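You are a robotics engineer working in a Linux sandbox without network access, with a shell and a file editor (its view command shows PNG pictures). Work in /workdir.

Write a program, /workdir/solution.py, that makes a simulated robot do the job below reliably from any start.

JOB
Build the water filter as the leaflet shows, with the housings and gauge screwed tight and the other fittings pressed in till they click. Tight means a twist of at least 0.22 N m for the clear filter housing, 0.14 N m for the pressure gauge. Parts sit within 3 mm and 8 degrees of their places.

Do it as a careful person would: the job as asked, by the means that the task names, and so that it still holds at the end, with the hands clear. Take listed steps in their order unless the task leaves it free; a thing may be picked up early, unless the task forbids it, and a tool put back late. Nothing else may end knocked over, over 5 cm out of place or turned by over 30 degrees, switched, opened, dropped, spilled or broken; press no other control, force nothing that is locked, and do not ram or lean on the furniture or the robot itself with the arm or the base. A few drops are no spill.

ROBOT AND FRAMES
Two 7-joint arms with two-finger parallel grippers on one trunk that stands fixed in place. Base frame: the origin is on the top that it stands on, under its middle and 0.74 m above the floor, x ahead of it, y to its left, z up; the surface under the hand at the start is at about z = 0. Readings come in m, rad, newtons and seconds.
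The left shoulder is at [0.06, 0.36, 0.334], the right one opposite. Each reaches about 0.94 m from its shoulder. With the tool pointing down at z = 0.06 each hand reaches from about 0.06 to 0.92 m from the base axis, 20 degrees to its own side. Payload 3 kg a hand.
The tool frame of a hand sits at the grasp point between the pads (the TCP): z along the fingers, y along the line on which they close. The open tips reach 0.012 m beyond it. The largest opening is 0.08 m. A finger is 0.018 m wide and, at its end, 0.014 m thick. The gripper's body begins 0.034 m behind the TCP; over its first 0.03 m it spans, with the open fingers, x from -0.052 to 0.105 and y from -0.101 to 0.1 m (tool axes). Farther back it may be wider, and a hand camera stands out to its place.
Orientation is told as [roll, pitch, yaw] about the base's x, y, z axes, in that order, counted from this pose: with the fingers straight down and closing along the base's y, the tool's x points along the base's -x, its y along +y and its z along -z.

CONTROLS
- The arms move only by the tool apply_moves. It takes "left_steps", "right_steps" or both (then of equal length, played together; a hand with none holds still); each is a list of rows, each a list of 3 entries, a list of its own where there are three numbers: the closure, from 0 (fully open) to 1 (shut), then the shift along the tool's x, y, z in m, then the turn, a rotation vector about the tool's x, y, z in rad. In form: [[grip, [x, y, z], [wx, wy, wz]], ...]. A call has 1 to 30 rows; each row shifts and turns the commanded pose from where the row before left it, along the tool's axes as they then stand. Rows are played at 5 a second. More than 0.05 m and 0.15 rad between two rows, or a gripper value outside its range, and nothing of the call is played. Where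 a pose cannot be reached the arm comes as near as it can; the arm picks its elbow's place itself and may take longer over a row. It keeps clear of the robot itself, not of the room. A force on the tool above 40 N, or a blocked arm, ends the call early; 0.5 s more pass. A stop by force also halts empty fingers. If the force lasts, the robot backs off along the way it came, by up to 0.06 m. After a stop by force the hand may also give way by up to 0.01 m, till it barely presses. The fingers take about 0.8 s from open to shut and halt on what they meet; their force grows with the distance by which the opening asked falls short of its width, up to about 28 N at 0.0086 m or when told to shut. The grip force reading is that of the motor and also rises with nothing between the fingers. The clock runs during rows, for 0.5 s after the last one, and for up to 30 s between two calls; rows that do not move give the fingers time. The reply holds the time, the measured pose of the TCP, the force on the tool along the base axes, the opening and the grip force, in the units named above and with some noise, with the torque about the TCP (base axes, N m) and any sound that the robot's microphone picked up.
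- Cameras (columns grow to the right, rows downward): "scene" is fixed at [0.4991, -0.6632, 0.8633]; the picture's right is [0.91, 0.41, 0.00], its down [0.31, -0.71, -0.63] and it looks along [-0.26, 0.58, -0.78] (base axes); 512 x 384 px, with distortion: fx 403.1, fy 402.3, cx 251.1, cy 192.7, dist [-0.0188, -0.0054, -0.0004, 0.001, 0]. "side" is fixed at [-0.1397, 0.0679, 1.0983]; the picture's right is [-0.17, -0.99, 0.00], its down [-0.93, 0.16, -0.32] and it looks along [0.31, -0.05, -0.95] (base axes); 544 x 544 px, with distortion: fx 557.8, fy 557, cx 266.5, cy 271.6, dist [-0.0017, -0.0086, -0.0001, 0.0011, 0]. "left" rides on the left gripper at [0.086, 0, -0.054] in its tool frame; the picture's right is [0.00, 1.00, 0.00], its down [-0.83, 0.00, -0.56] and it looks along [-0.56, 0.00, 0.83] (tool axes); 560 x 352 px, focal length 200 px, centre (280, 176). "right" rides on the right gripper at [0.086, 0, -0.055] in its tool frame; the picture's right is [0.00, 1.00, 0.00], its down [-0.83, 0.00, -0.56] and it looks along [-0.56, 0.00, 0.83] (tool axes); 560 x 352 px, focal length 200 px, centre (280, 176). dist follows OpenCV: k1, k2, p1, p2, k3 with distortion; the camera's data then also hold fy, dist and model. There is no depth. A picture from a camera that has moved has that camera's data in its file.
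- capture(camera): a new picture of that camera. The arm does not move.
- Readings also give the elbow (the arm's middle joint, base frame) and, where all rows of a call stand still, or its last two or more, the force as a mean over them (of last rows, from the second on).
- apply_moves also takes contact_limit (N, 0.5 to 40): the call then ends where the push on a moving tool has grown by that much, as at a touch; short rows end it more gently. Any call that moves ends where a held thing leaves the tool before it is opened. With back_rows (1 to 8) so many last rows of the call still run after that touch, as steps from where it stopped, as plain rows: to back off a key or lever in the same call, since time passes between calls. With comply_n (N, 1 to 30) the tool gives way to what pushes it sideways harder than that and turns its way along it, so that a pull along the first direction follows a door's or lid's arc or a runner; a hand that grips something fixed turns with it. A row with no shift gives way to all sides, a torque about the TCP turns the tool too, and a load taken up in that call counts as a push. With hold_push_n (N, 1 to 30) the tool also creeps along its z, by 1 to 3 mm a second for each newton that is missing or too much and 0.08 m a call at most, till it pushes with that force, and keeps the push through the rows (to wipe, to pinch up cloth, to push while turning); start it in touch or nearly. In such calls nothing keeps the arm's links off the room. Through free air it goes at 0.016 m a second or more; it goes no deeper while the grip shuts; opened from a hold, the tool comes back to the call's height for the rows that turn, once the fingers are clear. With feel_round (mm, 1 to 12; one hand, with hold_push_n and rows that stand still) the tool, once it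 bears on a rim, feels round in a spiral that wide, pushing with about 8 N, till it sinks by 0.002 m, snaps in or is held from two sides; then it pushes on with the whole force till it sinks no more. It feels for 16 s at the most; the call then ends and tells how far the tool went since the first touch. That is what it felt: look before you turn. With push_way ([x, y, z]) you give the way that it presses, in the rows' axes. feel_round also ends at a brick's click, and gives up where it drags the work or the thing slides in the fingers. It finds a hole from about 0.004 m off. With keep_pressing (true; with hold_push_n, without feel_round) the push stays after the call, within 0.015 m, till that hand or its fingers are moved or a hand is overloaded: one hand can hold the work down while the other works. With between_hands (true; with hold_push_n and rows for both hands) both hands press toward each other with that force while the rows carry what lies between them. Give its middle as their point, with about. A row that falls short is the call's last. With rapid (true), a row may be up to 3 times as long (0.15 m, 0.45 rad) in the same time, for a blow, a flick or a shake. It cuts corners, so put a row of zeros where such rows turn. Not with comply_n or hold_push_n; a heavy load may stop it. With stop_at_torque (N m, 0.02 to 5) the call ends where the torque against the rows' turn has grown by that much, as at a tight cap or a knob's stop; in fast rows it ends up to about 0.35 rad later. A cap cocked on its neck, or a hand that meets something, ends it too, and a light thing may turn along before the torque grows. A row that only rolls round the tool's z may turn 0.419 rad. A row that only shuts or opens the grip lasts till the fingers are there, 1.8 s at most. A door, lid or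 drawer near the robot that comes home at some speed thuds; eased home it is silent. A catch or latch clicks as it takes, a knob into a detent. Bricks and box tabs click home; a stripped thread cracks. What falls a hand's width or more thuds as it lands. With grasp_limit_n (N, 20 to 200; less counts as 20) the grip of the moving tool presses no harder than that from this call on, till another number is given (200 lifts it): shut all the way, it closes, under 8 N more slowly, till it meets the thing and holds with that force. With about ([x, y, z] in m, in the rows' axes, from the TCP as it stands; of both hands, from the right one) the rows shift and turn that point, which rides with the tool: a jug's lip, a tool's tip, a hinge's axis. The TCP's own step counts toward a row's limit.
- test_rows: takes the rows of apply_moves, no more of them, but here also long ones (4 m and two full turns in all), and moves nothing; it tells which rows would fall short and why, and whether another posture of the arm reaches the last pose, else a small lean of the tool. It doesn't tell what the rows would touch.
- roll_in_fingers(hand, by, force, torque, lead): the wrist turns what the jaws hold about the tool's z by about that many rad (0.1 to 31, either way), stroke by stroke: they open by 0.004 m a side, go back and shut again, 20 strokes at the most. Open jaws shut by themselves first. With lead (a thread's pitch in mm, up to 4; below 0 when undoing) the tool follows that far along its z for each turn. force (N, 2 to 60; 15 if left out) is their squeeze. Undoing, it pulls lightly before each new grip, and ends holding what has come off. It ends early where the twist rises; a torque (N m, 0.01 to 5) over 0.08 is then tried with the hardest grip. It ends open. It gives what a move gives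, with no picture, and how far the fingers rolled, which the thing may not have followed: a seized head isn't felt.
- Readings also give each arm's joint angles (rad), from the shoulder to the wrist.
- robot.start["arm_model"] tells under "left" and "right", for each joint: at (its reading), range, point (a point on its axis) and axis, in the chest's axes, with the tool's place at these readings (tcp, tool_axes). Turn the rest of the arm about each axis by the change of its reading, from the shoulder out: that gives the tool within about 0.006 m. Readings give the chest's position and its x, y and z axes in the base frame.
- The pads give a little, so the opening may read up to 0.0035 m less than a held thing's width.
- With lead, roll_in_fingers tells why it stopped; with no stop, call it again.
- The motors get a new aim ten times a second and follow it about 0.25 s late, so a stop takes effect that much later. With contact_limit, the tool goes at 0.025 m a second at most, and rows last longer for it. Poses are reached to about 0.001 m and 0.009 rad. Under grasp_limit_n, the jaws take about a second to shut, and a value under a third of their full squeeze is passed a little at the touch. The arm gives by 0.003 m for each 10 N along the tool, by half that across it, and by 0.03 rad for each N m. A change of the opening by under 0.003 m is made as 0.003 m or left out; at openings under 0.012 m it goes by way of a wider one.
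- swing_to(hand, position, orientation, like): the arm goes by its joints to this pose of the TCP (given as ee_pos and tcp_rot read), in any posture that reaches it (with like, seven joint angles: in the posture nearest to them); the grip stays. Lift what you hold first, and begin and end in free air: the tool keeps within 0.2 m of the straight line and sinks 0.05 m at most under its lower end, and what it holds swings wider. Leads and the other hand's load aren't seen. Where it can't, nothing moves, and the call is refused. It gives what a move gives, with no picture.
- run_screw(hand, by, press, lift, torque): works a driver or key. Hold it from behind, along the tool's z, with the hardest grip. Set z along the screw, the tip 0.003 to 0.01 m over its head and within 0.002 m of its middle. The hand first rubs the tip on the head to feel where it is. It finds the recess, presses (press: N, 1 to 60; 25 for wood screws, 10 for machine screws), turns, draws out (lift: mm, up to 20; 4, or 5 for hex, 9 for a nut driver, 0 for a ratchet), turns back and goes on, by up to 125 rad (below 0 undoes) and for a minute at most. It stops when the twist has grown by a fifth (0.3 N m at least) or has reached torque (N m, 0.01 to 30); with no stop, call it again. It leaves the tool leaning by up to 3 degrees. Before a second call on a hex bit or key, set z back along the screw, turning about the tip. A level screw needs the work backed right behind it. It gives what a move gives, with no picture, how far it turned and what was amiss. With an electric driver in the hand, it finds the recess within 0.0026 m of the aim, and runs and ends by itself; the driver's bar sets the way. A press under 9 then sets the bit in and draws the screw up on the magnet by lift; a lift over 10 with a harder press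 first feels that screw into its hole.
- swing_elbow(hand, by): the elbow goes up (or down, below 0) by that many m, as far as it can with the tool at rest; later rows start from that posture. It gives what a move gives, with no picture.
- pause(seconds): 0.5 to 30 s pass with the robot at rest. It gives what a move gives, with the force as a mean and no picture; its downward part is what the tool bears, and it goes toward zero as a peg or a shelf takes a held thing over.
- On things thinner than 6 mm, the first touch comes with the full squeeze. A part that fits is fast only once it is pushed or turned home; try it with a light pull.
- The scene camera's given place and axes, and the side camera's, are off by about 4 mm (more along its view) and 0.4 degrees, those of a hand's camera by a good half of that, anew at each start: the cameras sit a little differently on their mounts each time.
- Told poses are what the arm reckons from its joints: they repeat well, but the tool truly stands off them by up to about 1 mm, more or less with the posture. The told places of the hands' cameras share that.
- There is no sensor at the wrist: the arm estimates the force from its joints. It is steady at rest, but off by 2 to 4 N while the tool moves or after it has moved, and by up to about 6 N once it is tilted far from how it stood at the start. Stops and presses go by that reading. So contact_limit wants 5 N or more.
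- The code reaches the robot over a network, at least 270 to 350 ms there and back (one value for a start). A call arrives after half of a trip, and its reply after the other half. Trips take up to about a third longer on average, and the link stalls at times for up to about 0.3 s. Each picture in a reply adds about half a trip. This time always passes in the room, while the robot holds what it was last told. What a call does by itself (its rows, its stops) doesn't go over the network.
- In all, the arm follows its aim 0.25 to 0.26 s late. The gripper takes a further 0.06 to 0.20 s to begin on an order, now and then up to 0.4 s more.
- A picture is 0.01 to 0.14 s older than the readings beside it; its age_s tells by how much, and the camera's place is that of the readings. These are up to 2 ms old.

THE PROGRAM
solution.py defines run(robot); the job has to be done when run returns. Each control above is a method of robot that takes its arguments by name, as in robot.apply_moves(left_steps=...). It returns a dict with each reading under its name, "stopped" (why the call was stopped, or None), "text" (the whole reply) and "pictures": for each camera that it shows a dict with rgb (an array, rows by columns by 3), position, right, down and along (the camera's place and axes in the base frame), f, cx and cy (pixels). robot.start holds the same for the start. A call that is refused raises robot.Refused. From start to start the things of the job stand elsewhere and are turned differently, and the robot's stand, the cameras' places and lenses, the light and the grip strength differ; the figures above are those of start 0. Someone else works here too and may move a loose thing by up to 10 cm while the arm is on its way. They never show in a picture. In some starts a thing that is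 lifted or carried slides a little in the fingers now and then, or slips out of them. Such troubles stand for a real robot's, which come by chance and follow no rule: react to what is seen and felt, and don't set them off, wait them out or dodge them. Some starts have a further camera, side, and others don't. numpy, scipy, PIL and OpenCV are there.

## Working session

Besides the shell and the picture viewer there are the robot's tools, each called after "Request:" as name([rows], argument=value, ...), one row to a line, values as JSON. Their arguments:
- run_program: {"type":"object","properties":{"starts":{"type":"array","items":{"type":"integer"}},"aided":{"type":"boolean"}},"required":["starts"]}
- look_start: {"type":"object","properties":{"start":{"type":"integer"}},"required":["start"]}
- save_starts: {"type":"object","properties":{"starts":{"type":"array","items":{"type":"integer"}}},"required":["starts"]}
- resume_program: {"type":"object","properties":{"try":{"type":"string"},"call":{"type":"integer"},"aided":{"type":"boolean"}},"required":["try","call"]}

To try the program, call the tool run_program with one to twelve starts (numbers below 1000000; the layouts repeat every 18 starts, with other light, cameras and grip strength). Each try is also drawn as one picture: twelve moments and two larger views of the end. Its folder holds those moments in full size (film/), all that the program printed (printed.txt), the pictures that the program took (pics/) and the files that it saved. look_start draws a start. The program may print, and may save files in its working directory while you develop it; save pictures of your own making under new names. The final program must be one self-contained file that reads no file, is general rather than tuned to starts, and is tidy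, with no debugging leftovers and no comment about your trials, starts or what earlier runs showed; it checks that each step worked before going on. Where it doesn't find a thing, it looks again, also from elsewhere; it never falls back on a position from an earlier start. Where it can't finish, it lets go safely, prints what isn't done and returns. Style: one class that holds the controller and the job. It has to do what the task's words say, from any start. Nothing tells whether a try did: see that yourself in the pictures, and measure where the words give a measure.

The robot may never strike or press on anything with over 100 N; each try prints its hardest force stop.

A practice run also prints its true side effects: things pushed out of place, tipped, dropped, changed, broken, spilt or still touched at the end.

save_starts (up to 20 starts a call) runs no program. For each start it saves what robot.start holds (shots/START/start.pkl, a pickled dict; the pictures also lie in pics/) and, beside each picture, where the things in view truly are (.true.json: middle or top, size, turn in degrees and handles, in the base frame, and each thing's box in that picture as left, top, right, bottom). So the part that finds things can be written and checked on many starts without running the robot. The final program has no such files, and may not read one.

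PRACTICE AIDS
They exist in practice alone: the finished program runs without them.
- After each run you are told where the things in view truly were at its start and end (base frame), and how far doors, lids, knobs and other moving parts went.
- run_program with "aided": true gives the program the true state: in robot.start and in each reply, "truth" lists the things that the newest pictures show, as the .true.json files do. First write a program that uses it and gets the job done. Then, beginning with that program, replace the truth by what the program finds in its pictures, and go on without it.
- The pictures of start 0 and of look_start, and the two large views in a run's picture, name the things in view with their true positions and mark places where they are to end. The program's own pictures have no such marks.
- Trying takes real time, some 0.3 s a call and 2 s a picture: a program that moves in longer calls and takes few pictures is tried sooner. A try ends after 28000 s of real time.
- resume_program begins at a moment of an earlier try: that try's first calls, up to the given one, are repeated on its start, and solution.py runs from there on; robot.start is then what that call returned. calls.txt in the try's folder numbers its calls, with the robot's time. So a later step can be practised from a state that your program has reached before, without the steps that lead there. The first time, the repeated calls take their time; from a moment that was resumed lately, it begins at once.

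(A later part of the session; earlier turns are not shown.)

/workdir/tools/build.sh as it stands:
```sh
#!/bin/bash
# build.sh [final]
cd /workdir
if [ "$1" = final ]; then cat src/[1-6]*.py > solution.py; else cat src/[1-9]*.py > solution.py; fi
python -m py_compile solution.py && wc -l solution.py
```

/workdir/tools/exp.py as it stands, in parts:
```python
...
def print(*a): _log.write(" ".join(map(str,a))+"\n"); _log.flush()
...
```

View /tmp/p.png

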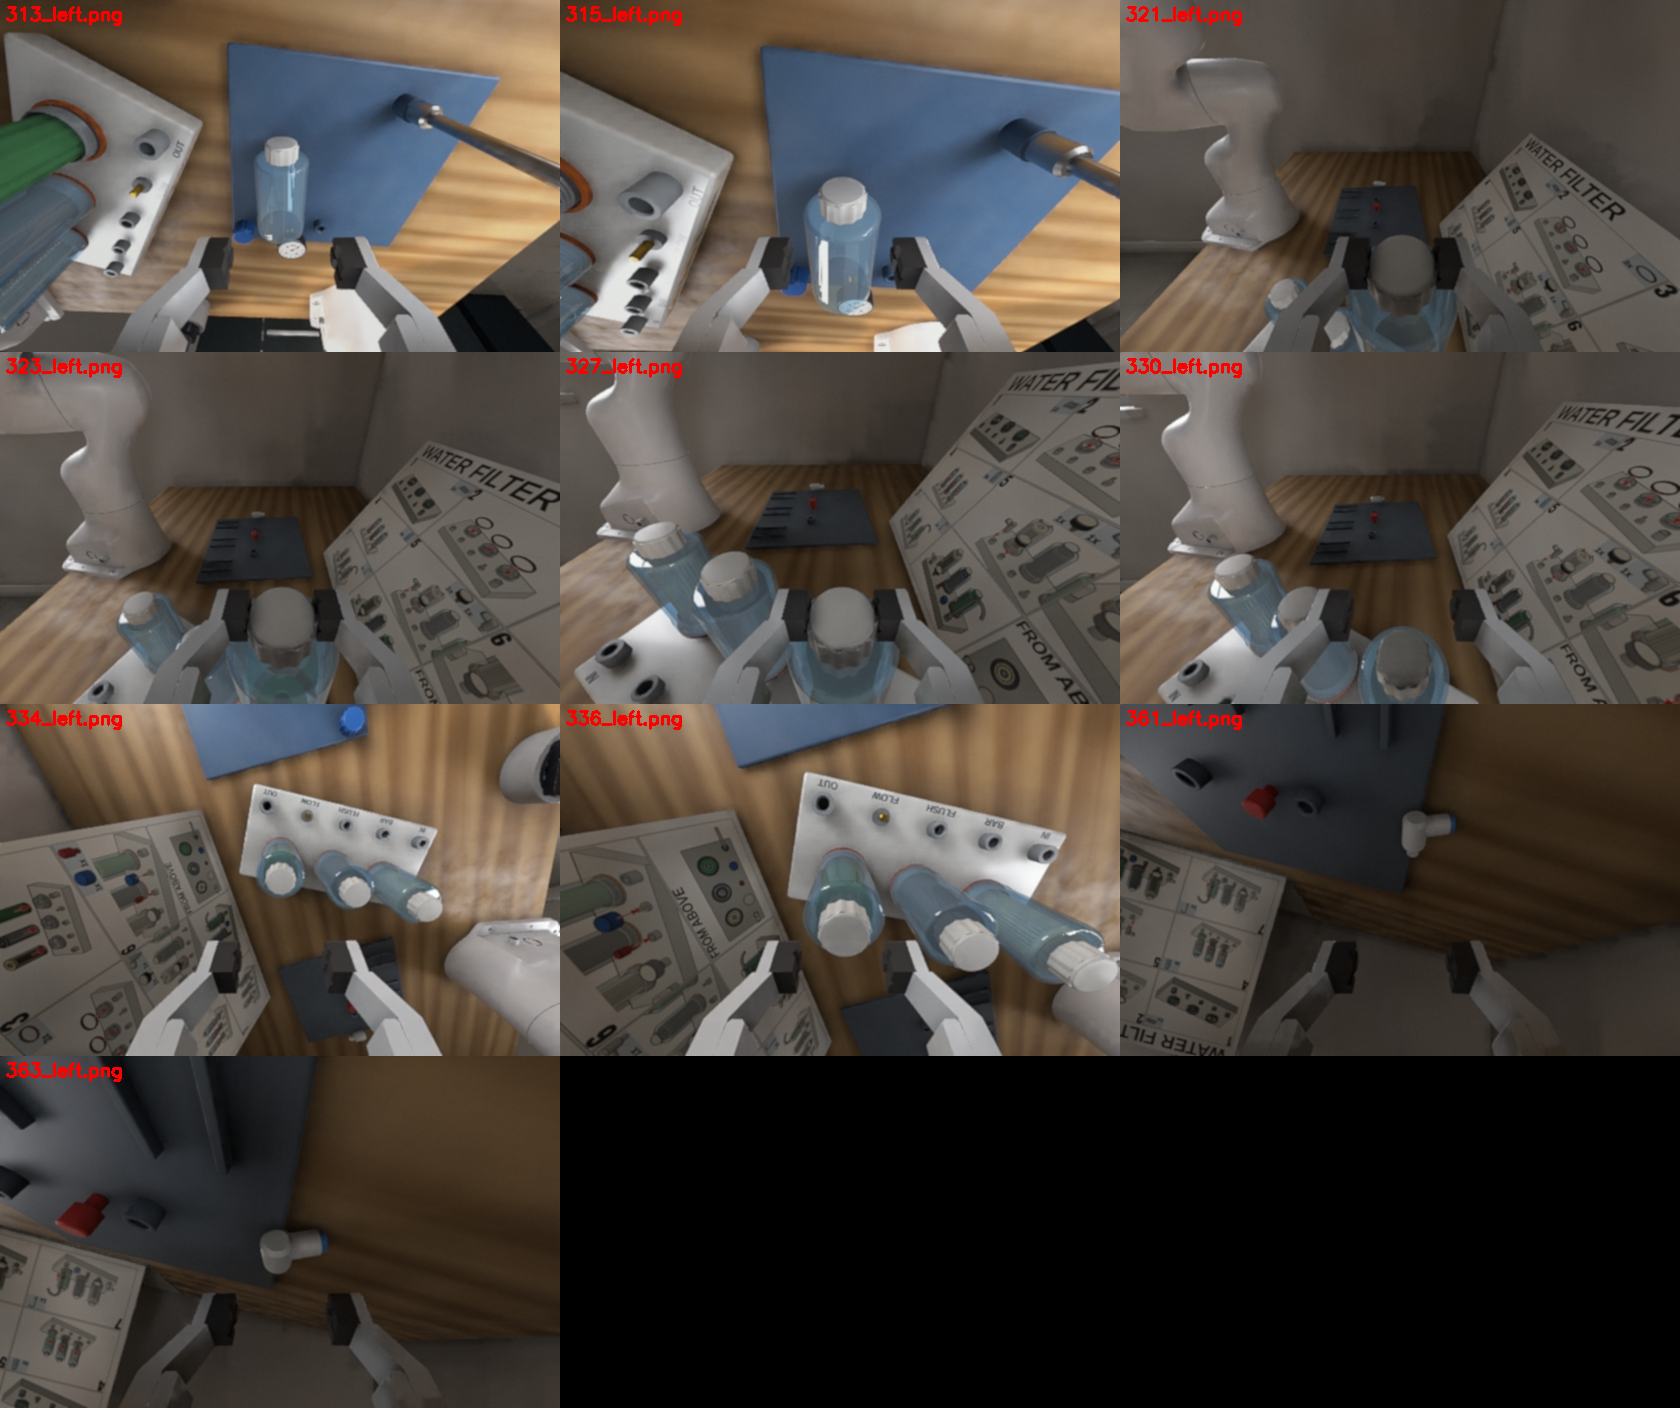

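```bash
cd /workdir; cat src/42_plan.py
```

```text
# ------------------------------------------------------ room for the hand

CELL, MAP_LOW, MAP_SIZE = 1.5 * MM, np.array([-0.15, -0.85]), np.array([720, 1160])
# Margins of the fingers and of the hand's body, in cells, and what it costs to have less.
MARGINS = (((1, np.inf), (2, 1.5), (4, 0.5)), ((2, np.inf), (4, 4.0), (7, 2.0), (10, 0.8)))


def shell(rods, blocks, step, count):
    shape = make_shape(rods, blocks, step)
    return np.float32(np.vstack([shape.points[clearance(shape, shape.points) > -MM], skin(shape, count).points]))


HAND_POINTS = shell([rod(-110, -94, 32), rod(-140, -110, 44), rod(-180, -140, 51),
                     rod((0, 0, -125), (-62, -62, -125), 16), rod((30, 0, -96), (85, 0, -75), 9)],
                    [block((-20, -102, -105), (20, 102, -34)), block((-52, -16, -80), (-20, 16, -43)),
                     block((-14, -15, -28), (14, 15, 0), within=frame(CAMERA_PLACE, turn(-34 * DEG * Y)))], 8 * MM, 330)
FINGER_POINTS = shell([], finger_blocks(0.002), 4 * MM, 120)
FINGER_SIDES = np.float32(np.sign(FINGER_POINTS) * Y)


def cells_of(points):
    return np.int32((points[..., :2] - np.float32(MAP_LOW)) / np.float32(CELL) + 0.5).clip(0, MAP_SIZE - 1)


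@functools.lru_cache(120)
def top_view(kind, pose_bytes):
    """The window of the map that a thing covers, and the heights of its top there."""
    shape, pose = SHAPES[kind], np.frombuffer(pose_bytes).reshape(4, 4)
    corners = cells_of(carry(pose, shape.middle + CORNERS * shape.half))
    window = tuple(slice(low, high + 1) for low, high in zip(corners.min(0), corners.max(0)))
    spots = np.moveaxis(np.mgrid[window], 0, -1) * CELL + MAP_LOW
    eye = np.append(spots.mean((0, 1)) + 0.1, 1000)
    rays = np.pad(spots.reshape(-1, 2), ((0, 0), (0, 1))) - eye
    depth = cast(shape, local(pose, eye), rays @ pose[:3, :3]).min(1).reshape(spots.shape[:2])
    return window, np.float32(eye[2] * (1 - np.minimum(depth, 1)))


def relief(things, widest=10):
    """Height maps of the things, widened by 0, 1, 2 ... cells."""
    maps = [np.zeros(MAP_SIZE, np.float32)]
    for thing in things:
        window, heights = top_view(thing.kind, thing.pose.tobytes())
        maps[0][window] = np.maximum(maps[0][window], heights)
    for k in range(widest):
        maps.append(cv2.dilate(maps[-1], cv2.getStructuringElement((cv2.MORPH_CROSS, cv2.MORPH_RECT)[k % 2], (3, 3))))
    return maps


def headroom(maps, poses, points):
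    """For each height map and pose, how far the lowest of the points stays above the map."""
    room = np.empty((len(maps), len(poses)))
    for first in range(0, len(poses), 200):
        some = np.float32(poses[first:first + 200])
        x, y, z = (some[:, :3, :3] @ np.float32(points.T) + some[:, :3, 3:]).transpose(1, 0, 2)
        row, column = (np.int32((value - float(low)) / CELL + 0.5).clip(0, size - 1)
                       for value, low, size in zip((x, y), MAP_LOW, MAP_SIZE))
        index = row * MAP_SIZE[1] + column
        room[:, first:first + 200] = [(z - heights.take(index)).min(1) for heights in maps]
    return room


def finger_points(opening):
    return FINGER_POINTS + FINGER_SIDES * (opening / 2 - MM)


def crowding(maps, tools, points, margins, above):
    """What it costs that the points have little room when the tool comes straight down to each pose."""
    cells, prices = np.transpose(margins)
    room = headroom([maps[int(k)] for k in cells], tools, points)
    return np.where(room < np.reshape(above(cells), (-1, 1)), prices[:, None], 0).sum(0)


def hand_costs(maps, own, tools, grip):
    """For each tool pose at a part, what the hand's place costs and how wide the fingers may open there."""
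    costs = (np.arccos(np.clip(-tools[:, 2, 2], -1, 1)) / (45 * DEG)) ** 2 + 15 * tools[:, 2, 1] ** 2
    costs += np.clip(2.2 - 5 * tools[:, 2, :3] @ unit(CAMERA_PLACE), 0, 2.5)
    costs[(tools[:, 2, 2] > 0.1) | (np.abs(tools[:, 2, 1]) > 0.6)] = np.inf
    openings, live = np.zeros(len(tools)), np.isfinite(costs)
    costs[live] += crowding(maps, tools[live], HAND_POINTS, MARGINS[1], lambda cells: 0.7 * CELL * cells)
    live = np.isfinite(costs)
    costs[live] += crowding(own, tools[live], HAND_POINTS, [(2, np.inf)], lambda cells: 0.003)
    costs[live] += crowding(maps, tools[live], finger_points(grip.width), MARGINS[0][:1], lambda cells: 0.0004)
    live = np.isfinite(costs)
    widths, tries = grip.width + 2 * MM * np.array(grip.gaps), []
    for rank, points in enumerate(map(finger_points, widths)):
        tries.append(0.6 * rank + crowding(maps, tools[live], points, MARGINS[0], lambda cells: 0.0004)
                     + crowding(own, tools[live], points, MARGINS[0][:1], lambda cells: 0.0004))
    costs[live] += np.min(tries, 0)
    openings[live] = widths[np.argmin(tries, 0)]
    return costs, openings


def arm_room(chain, postures, things, idle):
    """How far the arm stays from the things, arm and hand from the idle arm, and the wrist from the shoulder."""
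    frames = joint_frames(chain, postures)
    balls = arm_balls(frames)
    room = room_round(things + [idle], balls.reshape(-1, 3), 0.13).reshape(balls.shape[:2])
    room = np.minimum(room, balls[..., 2]) - ARM_RADII
    hand = frames[:, 7, :3] @ np.array([(0, -0.09, -0.07, 1), (0, 0.09, -0.07, 1), (0.1, 0, -0.07, 1)]).T
    hand_room = room_round([idle], hand.transpose(0, 2, 1).reshape(-1, 3), 0.06).reshape(-1, 3) - 0.01
    wrist, axle = balls[:, -1] - chain.shoulder, frames[:, 1, :3, 2]
    wrist_room = np.linalg.norm(wrist - axle * np.sum(wrist * axle, 1, keepdims=True).clip(-0.08, 0.08), axis=1) - 0.14
    return np.min([room.min(1), hand_room.min(1), 4 * wrist_room], 0)


def arm_costs(chain, postures, things, idle):
    costs = posture_costs(chain, postures)
    live = np.isfinite(costs)
    room = arm_room(chain, postures[live], things, idle)
    costs[live] += np.where(room > 0, 1.5 * np.exp(-np.abs(room) / 0.015), np.inf)
    return costs


def reach_costs(chain, tools, rise, things, idle, thorough=False):
    """What it costs the arm to come down by `rise` to each tool pose, and its posture there."""
    tries = []
    for style in POSTURE_STYLES if thorough else POSTURE_STYLES[:2]:
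        postures = rung = postures_for(chain, tools, *style)
        costs = arm_costs(chain, postures, things, idle)
        for height in (rise / 2, rise):
            rung = follow(chain, rung, frame(height * Z) @ tools)
            costs = np.maximum(costs, arm_costs(chain, rung, things, idle))
        tries.append((costs, postures))
    costs, postures = map(np.array, zip(*tries))
    best = costs.argmin(0), np.arange(len(tools))
    return costs[best], postures[best]


# ------------------------------------------------------------------ grips

def hold(width, tips, cost=0.0, beyond=None, aside=0, spins=(0,), leans=(0, 90), gaps=(9, 4), back=0):
    """A way to hold a part, in mm and degrees: the fingertips come down to the height `tips` of the upright
    part and pass its axis by at most `beyond`. The hand leans about the line of closing, either way, and
    draws `back` from the part before it rises."""
    leans = {side * lean for lean in range(leans[0], leans[1] + 1, (*leans, 15)[2]) for side in (-1, 1)}
    return Record(width=width, tips=tips, cost=cost, beyond=beyond, aside=aside, spins=spins, leans=leans, gaps=gaps,
                  back=back)


def barrel_holds(width, *heights):
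    return ([hold(width, tips, 0.3 + 0.1 * rank ** 2, gaps=(12, 5)) for rank, tips in enumerate(heights)]
            + [hold(width, tips, 1.5, 4, leans=(45, 135), gaps=(12, 8, 5)) for tips in (5, 38, 70)])


HOLDS = {
    "ring": [hold(3.6, tips, cost, aside=side * 26.5, leans=leans, gaps=(5, 3.2)) for side in (-1, 1)
             for tips, cost, leans in ((-2.5, 0, (0, 45)), (0.6, 4.5, (0, 45)), (0.6, 5, (50, 55, 5)))],
    **{colour: barrel_holds(40.2, 55, 45, 66, 76) for colour in COLLARS},
    "housing": [hold(30.8, 98), hold(30.8, 98, 1.5, 3, leans=(60, 90), gaps=(10, 7, 4))] + barrel_holds(54.6, 73, 50),
    "elbow": [hold(37.1, tips, cost, beyond, side * -9.45, (side * 90,), leans) for side in (-1, 1)
              for tips, cost, beyond, leans in ((18, 0, None, (0, 60)), (26, 1, None, (10, 30, 5)),
                                                (21, 0.3, 7, (36, 90, 6)), (21, 2, 4, (45, 135)))]
    + [hold(18.2, 18, 0.5, spins=(0, 180), leans=(0, 60))],
    "gauge": [hold(39.5, 16), hold(39.5, 21, 0.5), hold(39.5, 18, 1.5, 5, leans=(45, 180))],
    "stopper": [hold(15.2, 12.5), hold(15.2, 15.5, 1.0), hold(15.2, 12.5, 0.4, 5, leans=(30, 135))],
    "knob": [hold(29, 2.5), hold(29, 8, 0.8), hold(29, 12, 2.0), hold(29, 2.5, 0.8, 8, leans=(30, 180))],
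    "spout": [hold(9.3, 100, 0.5, spins=(-40, 40, 140, 220), leans=(30, 60), gaps=(26, 18)),
              hold(9.3, 70, spins=(-30, 0, 30, 150, 180, 210), leans=(45, 90), gaps=(18, 9)),
              hold(9.3, 121, 6, spins=(0, 180), leans=(0, 45)),
              *[hold(9.3, tips, cost, beyond, spins=(-90, 90), leans=(60, 105), back=28)
                for tips in (70, 90) for cost, beyond in ((1.5, None), (4, 5), (6, 3))]],
}
SHUT = Record(width=0, gaps=(0,))


@functools.lru_cache(None)
def grips_of(kind):
    """All the poses of the tool in a part's frame at which it may be held."""
    grips = []
    for way in HOLDS[kind]:
        for spin, lean in itertools.product(way.spins, np.radians(sorted(way.leans))):
            sine, cosine = abs(math.sin(lean)), math.cos(lean)
            depth, span = 9 * sine + max(12 * cosine, -9 * cosine), 12 * sine + 9 * abs(cosine)
            shy = max(0, span - (way.beyond or span))
            if kind == "ring" and lean:
                bite = 2.5 - way.tips
                shy = 12 * sine - 9 * cosine + (min(18 * cosine, bite * cosine / sine) - bite * sine / cosine) / 2
            place = np.array([shy * np.sign(lean), way.aside, way.tips + depth]) * MM
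            pose = frame(axes=turn(spin * DEG * Z)) @ frame(place, turn(lean * Y) @ DOWN)
            eye = carry(pose, CAMERA_PLACE)
            blind = length(eye[:2]) < 0.045 and kind != "ring" or kind == "spout" and eye[0] > 3 * abs(eye[1])
            grips.append(Record(pose=pose, width=way.width * MM, gaps=way.gaps, back=way.back * MM,
                                cost=way.cost + blind * (8 if kind == "spout" else 0.8), unsure=False))
    return grips


def rolled_grips(tilt):
    """Grips on a tilted ring, rolled round its wall so that the fingers close level at its high or its low side."""
    return [Record(**{**vars(grip), "cost": grip.cost + 2, "pose": turned(grip.pose, roll, pinched_wall(grip.pose))})
            for grip in grips_of("ring") for roll in (turn(tilt * X), turn(-tilt * X)) if tilt > 10 * DEG]


def rough_grips(part):
    """Grips right across a small part that does not stand, where it is narrow and two of its sides face each other."""
    if part.kind == "ring":
        return rolled_grips(math.acos(min(abs(part.pose[2, 2]), 1)))
    grips, points = [], carry(part.pose, np.vstack([part.shape.points, probes(part.kind).hull]))
    for spin in spins(36) if part.shape.reach < 0.04 and part.pose[2, 2] < 0.9 else ():
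        along = points @ spin[:, 1]
        ends = np.array([points[np.abs(along - end) < MM].mean(0) for end in (along.min(), along.max())])
        narrowest = min(np.ptp(points @ spin @ level(angle * DEG)) for angle in range(60, 121, 5))
        if np.ptp(along) < 1.06 * narrowest and angle_between(ends[1] - ends[0], spin[:, 1]) < 20 * DEG:
            tips = max(points[:, 2].min() + 0.0025, ends[:, 2].min() - 0.008)
            for lean in np.radians(range(-45, 46, 15)):
                place = np.append(ends.mean(0)[:2], tips + 0.009 * abs(math.sin(lean)) + 0.012 * math.cos(lean))
                grips.append(Record(pose=inverse(part.pose) @ frame(place, spin @ turn(lean * Y) @ DOWN),
                                    width=np.ptp(along), gaps=(8, 4), back=0.0, cost=2.5, unsure=False))
    return grips[:7] if part.kind in ROUND and part.pose[2, 2] < -0.98 else grips


def alike_poses(kind, pose, flips=True):
    """The poses at which a part is much the same to the fingers, among them those that let them close level."""
    if kind not in ROUND:
        droop = np.clip(-pose[2, 0] * pose[2, 1], -0.2, 0.2)
        return np.array([pose @ frame(axes=turn(droop * Z))] + [pose] * bool(abs(droop) > 0.03))
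    slope = pose[2, :2] if length(pose[2, :2]) > 0.1 else pose[0, :2]
    poses = [pose @ frame(axes=turn((azimuth_of(slope) + k * 15 * DEG) * Z)) for k in range(24)]
    if flips and kind in TWO_ENDED:
        poses += [pose @ turned(np.eye(4), turn(math.pi * Y), SHAPES[kind].middle) for pose in poses]
    return np.array(poses)


# ------------------------------------------------------------------ plans

# The number of the grip by which a part is held now.
HELD = -1
SKEWS = np.array([(0, 0, 0), (0, 0, 7.5)])
# What it is taken to cost to get a part from a socket to its goal where one move does not do.
FURTHER_REGRIPS = 30


def failure_costs(arm, tools):
    """What it costs that poses are like those at which the arm has failed."""
    costs = np.zeros(len(tools))
    for tool in arm.failures:
        near = np.linalg.norm(tools[:, :3, 3] - tool[:3, 3], axis=1) < 0.02
        costs += near * 12 * np.exp(-np.sum((tools - tool)[:, :3, :3] ** 2, (1, 2)) / 0.3)
    return costs


def reached(scene, stances, rise):
    """Yields the hand's stances for each arm that can come down to them, with its posture and its cost added."""
    tools = np.array([stance.tool for stance in stances])
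    for arm in scene.arms * bool(stances):
        costs, postures = reach_costs(arm.chain, tools, rise, scene.things, arm.idle_twin, scene.thorough)
        for stance, cost, posture in zip(stances, costs + failure_costs(arm, tools), postures):
            if cost < np.inf:
                yield Record(**{**vars(stance), "cost": stance.cost + cost}, arm=arm, posture=posture)


def best_stances(scene, kind, pose, grips, rise, taking=False):
    """For each arm and each of the numbered grips, the easiest stance at a part with the given pose.

    The scene holds the arms that may be used, the other things with their maps, and stances that have failed.
    """
    own, poses, stances = relief([make_thing(kind, pose)], 2), alike_poses(kind, pose, taking), []
    if taking and scene.thorough:
        poses = np.concatenate([poses @ turned(np.eye(4), turn(skew * DEG), SHAPES[kind].middle) for skew in SKEWS])
    for number, grip in grips.items():
        tools = poses @ grip.pose
        drawn_back = tools @ frame(-grip.back * (not taking) * Z)
        costs, openings = hand_costs(scene.maps, scene.maps if number == HELD else own, drawn_back, grip)
        if grip.back:
            costs = np.maximum(costs, hand_costs(scene.maps, scene.maps, tools, grip)[0])
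        stances += [Record(grip=grip, number=number, part=poses[k], tool=tools[k], opening=openings[k], cost=costs[k])
                    for k in np.flatnonzero(np.isfinite(costs))]
    worst_first = sorted(reached(scene, stances, rise), key=lambda stance: -stance.cost)
    return {(stance.arm.name, stance.number): stance for stance in worst_first}


def hardship(scene, part):
    """What it costs at least to have a hand at a part."""
    grips = dict(enumerate(grips_of(part.kind) + rough_grips(part)))
    stances = best_stances(scene, part.kind, part.pose, grips, 0.05).values()
    return min([30] + [stance.cost + stance.grip.cost for stance in stances])


def best_move(takes, puts):
    """The easiest pair of stances that share an arm and a grip; its cost is infinite if there is none."""
    moves = [Record(take=takes[key], put=put, cost=takes[key].cost + put.cost + put.grip.cost)
             for key, put in puts.items() if key in takes]
    return min(moves, key=lambda move: move.cost, default=Record(cost=np.inf))


def at_rest(kind, pose, things):
    """A seen pose, set upright or level, and down on what bears it, where it nearly is so."""
    axis, levels = pose[:3, 2], (0, 8, 15, DECK) if kind == "ring" else (0, 8, DECK)
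    way = Z * np.sign(axis[2]) if abs(axis[2]) > 0.7 or kind in ("stopper", "gauge") else unit(axis * (1, 1, 0))
    if kind != "spout" and angle_between(axis, way) < (9 if SHAPES[kind].reach < 0.04 else 3 + 3 * abs(way[2])) * DEG:
        pose = turned(pose, turn_onto(axis, way), carry(pose, SHAPES[kind].middle))
    levels = [foot[2] / MM for foot in socket_feet(kind, things) if length(foot - pose[:3, 3]) < 0.012] or levels
    drop = min((foot_of(kind, pose) - height * MM for height in levels), key=abs)
    return shifted(pose, -drop * Z * (-0.004 < drop < (0.004 if kind == "ring" else 0.0025)))


def open_spots(maps, kind, old_place, count=4):
    """Flat places with room round them, within easy reach, where a part may be set down."""
    heights, reach = maps[0][::4, ::4], SHAPES[kind].reach
    spots = np.moveaxis(np.indices(heights.shape), 0, -1) * 4 * CELL + MAP_LOW
    flat = cv2.morphologyEx(heights, cv2.MORPH_GRADIENT, np.ones((3, 3))) < 0.001
    to_step, to_thing, to_tall = (4 * CELL * cv2.distanceTransform(np.uint8(mask), cv2.DIST_L2, 5) for mask in
                                  (flat & (heights < 0.01), maps[2][::4, ::4] < 0.02, maps[2][::4, ::4] < 0.06))
    from_arm = np.hypot(spots[..., 0] - 0.06, np.abs(spots[..., 1]) - 0.36)
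    merit = to_tall.clip(0, 0.16) + to_thing.clip(0, 0.08) - 2 * (np.abs(from_arm - 0.39) - 0.06).clip(0)
    merit -= (np.abs(spots[..., 1]) - 0.3).clip(0) + (0.1 - np.linalg.norm(spots - old_place[:2], axis=2)).clip(0)
    merit[(to_step < 0.6 * reach + 0.01) | (np.abs(spots[..., 1]) > 0.52) | (spots[..., 0] < 0.2)] = -np.inf
    for _ in range(count):
        best = np.unravel_index(merit.argmax(), merit.shape)
        if np.isfinite(merit[best]):
            yield np.append(spots[best], heights[best])
        merit[np.linalg.norm(spots - spots[best], axis=2) < 0.12] = -np.inf


def spins(count):
    return [turn(2 * math.pi * k / count * Z) for k in range(count)]


def stations(scene, part, anyhow):
    """Poses at which a part can be left for a new grip, each with the depth by which it sinks in there.

    A small part that stands on its head is tipped so far that it comes to lie. If a part has to be left `anyhow`,
    there are also other poses from which it may fall over.
    """
    kind, axes, count = part.kind, part.pose[:3, :3], 12 if scene.thorough else 6
    loose = [thing for thing in scene.things if thing.kind in HOLDS]
    for foot in socket_feet(kind, scene.things):
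        if room_round(loose, foot[None] + 0.015 * Z)[0] > 0.025:
            yield from ((frame(foot, spin), STEMS[kind][0] * MM) for spin in spins(1 if kind in ROUND else count))
    if axes[2, 2] < 0.55 and (axes[2, 2] > -0.55 or kind not in TWO_ENDED):
        tipped = 0.27 * Z * (axes[2, 2] < -0.9 and part.shape.reach < 0.04)
        axes = turn_onto(axes[:, 2], unit(level(azimuth_of(axes[:, 2])) - tipped)) @ axes
    standing = [np.eye(3)] * (kind not in STEMS)
    ways = [axes] * bool(abs(axes[2, 2]) < 0.9) + [part.pose[:3, :3]] * anyhow
    lying = [spin @ way for way in ways for spin in spins(4)]
    spots = list(open_spots(scene.maps, kind, middle_of(part)))
    for axes, spot in [*itertools.product(standing, spots), *itertools.product(lying, spots[:2])]:
        place = (spot - axes @ part.shape.middle) * (1, 1, 0) + (spot[2] - foot_of(kind, frame(axes=axes))) * Z
        yield frame(place, axes), 0.0


def plan_move(scene, part, goal, depth, detour, takes=None):
    """The next move of a part toward its goal: straight there or, where that is easier by `detour`, to a station.

    A part that is not round may also wait loosely in its goal, turned another way. With no goal, it is put aside.
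    """
    def stances(pose, sink, keys, final=False):
        found = best_stances(scene, part.kind, pose, {number: grips[number] for _, number in keys}, sink + 0.04)
        for stance in found.values():
            stance.depth, stance.final = sink, final
            blind = carry(stance.tool, CAMERA_PLACE)[2] < pose[2, 3] + 0.015
            stance.cost += 5 * (sink > 0) * blind + 40 * (sink > 0 or final) * stance.grip.unsure
        return found

    def by_way_of(pose, sink, keys, ends, beyond=np.inf):
        found = stances(pose, sink, keys)
        numbered = {number: grips[number] for _, number in ends} or dict(enumerate(grips_of(part.kind)))
        again = found and best_stances(scene, part.kind, pose, numbered, 0.05, True)
        if goal is None:
            rest = min([8] + [stance.cost for stance in again.values()])
        else:
            rest = min(best_move(again, ends).cost, beyond) + detour
        for stance in found.values():
            stance.cost += rest
        return found

    grips = dict(enumerate(grips_of(part.kind) + rough_grips(part)))
    takes = takes or best_stances(scene, part.kind, part.pose, grips, 0.05, True)
    grips.update({stance.number: stance.grip for stance in takes.values()})
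    keys = [(None, number) for number in grips if takes]
    puts = {} if goal is None else stances(goal, depth, keys, True)
    least = sum(min((stance.cost for stance in side.values()), default=0) for side in (takes, puts)) + detour
    if part.kind not in ROUND and puts and best_move(takes, puts).cost > least + 2:
        for found in [by_way_of(goal @ frame(0.002 * Z, spin), depth - 0.002, keys, puts) for spin in spins(8)[1:]]:
            puts.update({key: put for key, put in found.items() if key not in puts or put.cost < puts[key].cost})
    best = best_move(takes, puts)
    drops = [0] + [0.005] * scene.thorough + [0.02] * (goal is None and HELD in grips)
    for drop, (pose, sink) in itertools.product(drops, stations(scene, part, goal is None)):
        if not takes or best.cost < least + 4 or drop and best.cost < np.inf:
            break
        beyond = FURTHER_REGRIPS if puts and (sink or pose[2, 2] < -0.1) else np.inf
        found = by_way_of(shifted(pose, drop * Z), sink, takes, puts, beyond)
        best = min(best, best_move(takes, found), key=lambda move: move.cost)
    best.part = part
    return best


def any_axes(count, dice):
    """Random orientations of the tool that point more or less down."""
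    angles = dice.uniform(-1, 1, (count, 3)) ** (1, 3, 1) * (180, 25, 85)
    return Rotation.from_euler("ZXY", angles, degrees=True).as_matrix() @ DOWN


def random_tools(maps, part, span, dice, count=50000):
    """Yields tool poses that have a bit of the part between the pads and may have room."""
    axes = any_axes(count, dice)
    for _ in range(30):
        pads = dice.uniform((-1, -1, 0), 1, (count, 3)) ** (1, 3, 1) * (0.009, 0.8 * span, 0.01)
        tools = frames(carry(part.pose, dice.choice(probes(part.kind).spine, count)), axes) @ frames(-pads)
        for points in (finger_points(2 * part.shape.radius.min())[::9], HAND_POINTS[::5], HAND_POINTS):
            tools = tools[headroom(maps[1:2], tools, points)[0] > 0]
        yield from tools


def awkward_stances(maps, part, dice):
    """Yields any stances that there is room for and that should do to get a part out of a corner.

    The pads have to meet sides that face each other. They may be askew or off the middle, since they bring the
    part into line as they shut.
    """
    faces, pose, own = skin(part.shape, 2000), alike_poses(part.kind, part.pose)[0], relief([part], 2)
    points, normals = carry(part.pose, faces.points), faces.normals @ part.pose[:3, :3].T
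    span = 0.012 if part.kind in ("ring", "spout") else 0.036
    for tool in itertools.islice(random_tools(maps, part, span, dice), 15000):
        seen, facing = local(tool, points), normals @ tool[:3, 1]
        inside = np.flatnonzero(np.all(np.abs(seen) < (0.007, span, 0.008), 1))
        first, last = inside[np.argsort(seen[inside, 1])[[0, -1]]] if len(inside) else (0, 0)
        if min(-facing[first], facing[last], -normals[first] @ normals[last]) > 0.87:
            width, aside = seen[last, 1] - seen[first, 1], (seen[last, 1] + seen[first, 1]) / 2
            bite = np.abs(facing[inside]) @ faces.areas[inside]
            grip = Record(pose=inverse(pose) @ tool @ frame(aside * Y), width=width, back=0.0, unsure=True,
                          gaps=np.minimum(abs(aside) + np.array([0.009, 0.006, 0.003]), 0.04 - width / 2) / MM,
                          cost=21 - 15 * facing[last] + 3e-4 / bite + abs(aside) * (200 + 1000 * abs(tool[2, 1])))
            (cost,), (opening,) = hand_costs(maps, own, tool[None], grip)
            if cost < np.inf:
                yield Record(grip=grip, tool=tool, opening=opening, cost=cost)


def plan_rescue(scene, part, dice):
    """The move that takes a part out of a corner by an awkward grip and leaves it in the open."""
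    stances = list(itertools.islice(awkward_stances(scene.maps, part, dice), 2000))
    takes = sorted(reached(scene, stances, 0.05), key=lambda stance: stance.cost + stance.grip.cost)
    takes = {(stance.arm.name, k): Record(**vars(stance), number=k) for k, stance in enumerate(takes[:30])}
    return plan_move(scene, part, None, 0, 0, takes) if takes else Record(cost=np.inf)
```

```bash
cd /workdir; cat > /tmp/a.py <<'E'
import cv2, glob, numpy as np
fs=[f for f in sorted(glob.glob('/workdir/runs/027_start197/pics/*.png')) if 364<=int(f.split('/')[-1][:3])]
print([f.split('/')[-1] for f in fs])
ims=[]
for f in fs[:24]:
    im=cv2.imread(f); im=cv2.resize(im[120:,120:440],None,fx=1.3,fy=1.3); im=np.uint8(255*(im/255)**0.7); cv2.putText(im,f.split('/')[-1],(5,20),0,0.6,(0,0,255),2); ims.append(im)
while len(ims)%4: ims.append(ims[0]*0)
cv2.imwrite('/tmp/p.png',np.vstack([np.hstack(ims[i:i+4]) for i in range(0,len(ims),4)]))
E
python /tmp/a.py
```

```text
['369_left.png', '371_left.png', '376_left.png', '378_left.png', '385_left.png', '387_left.png', '394_left.png', '396_left.png', '402_left.png', '404_left.png', '408_left.png', '412_left.png', '414_left.png', '463_left.png', '465_left.png', '471_left.png', '473_left.png', '482_left.png', '484_left.png', '490_left.png', '492_left.png', '500_right.png', '502_right.png', '508_right.png', '510_right.png']
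```

View /tmp/p.png

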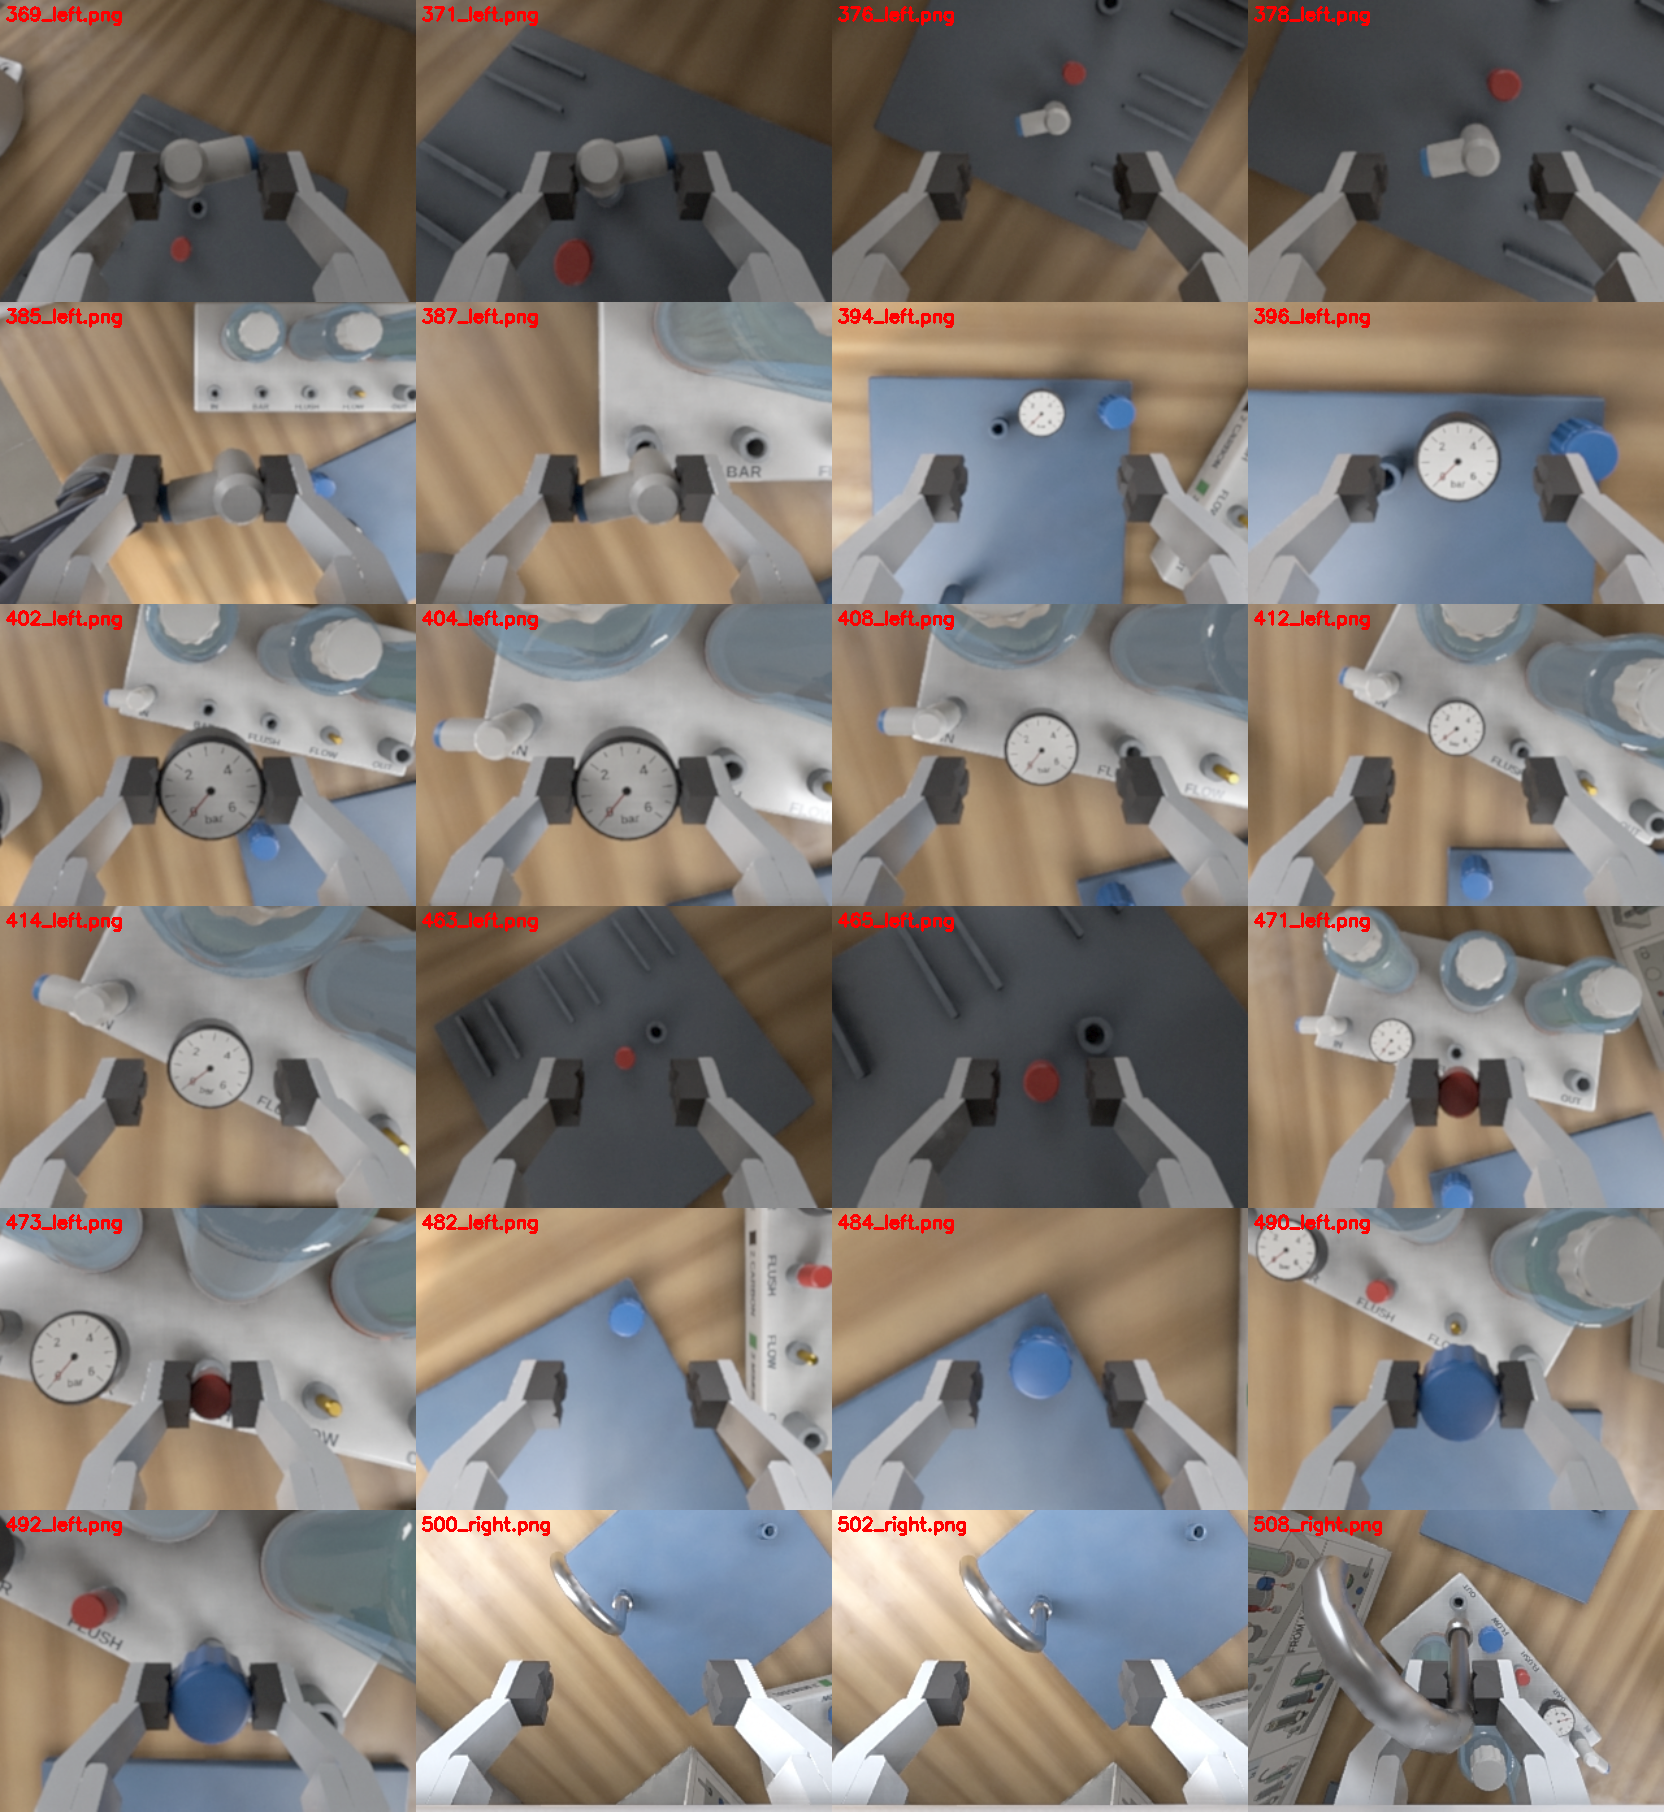

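```bash
cd /workdir; diff -r src /tmp/src_027 && echo same; tools/build.sh; wc -l solution.py
```

```text
same
2561 solution.py
2561 solution.py
```

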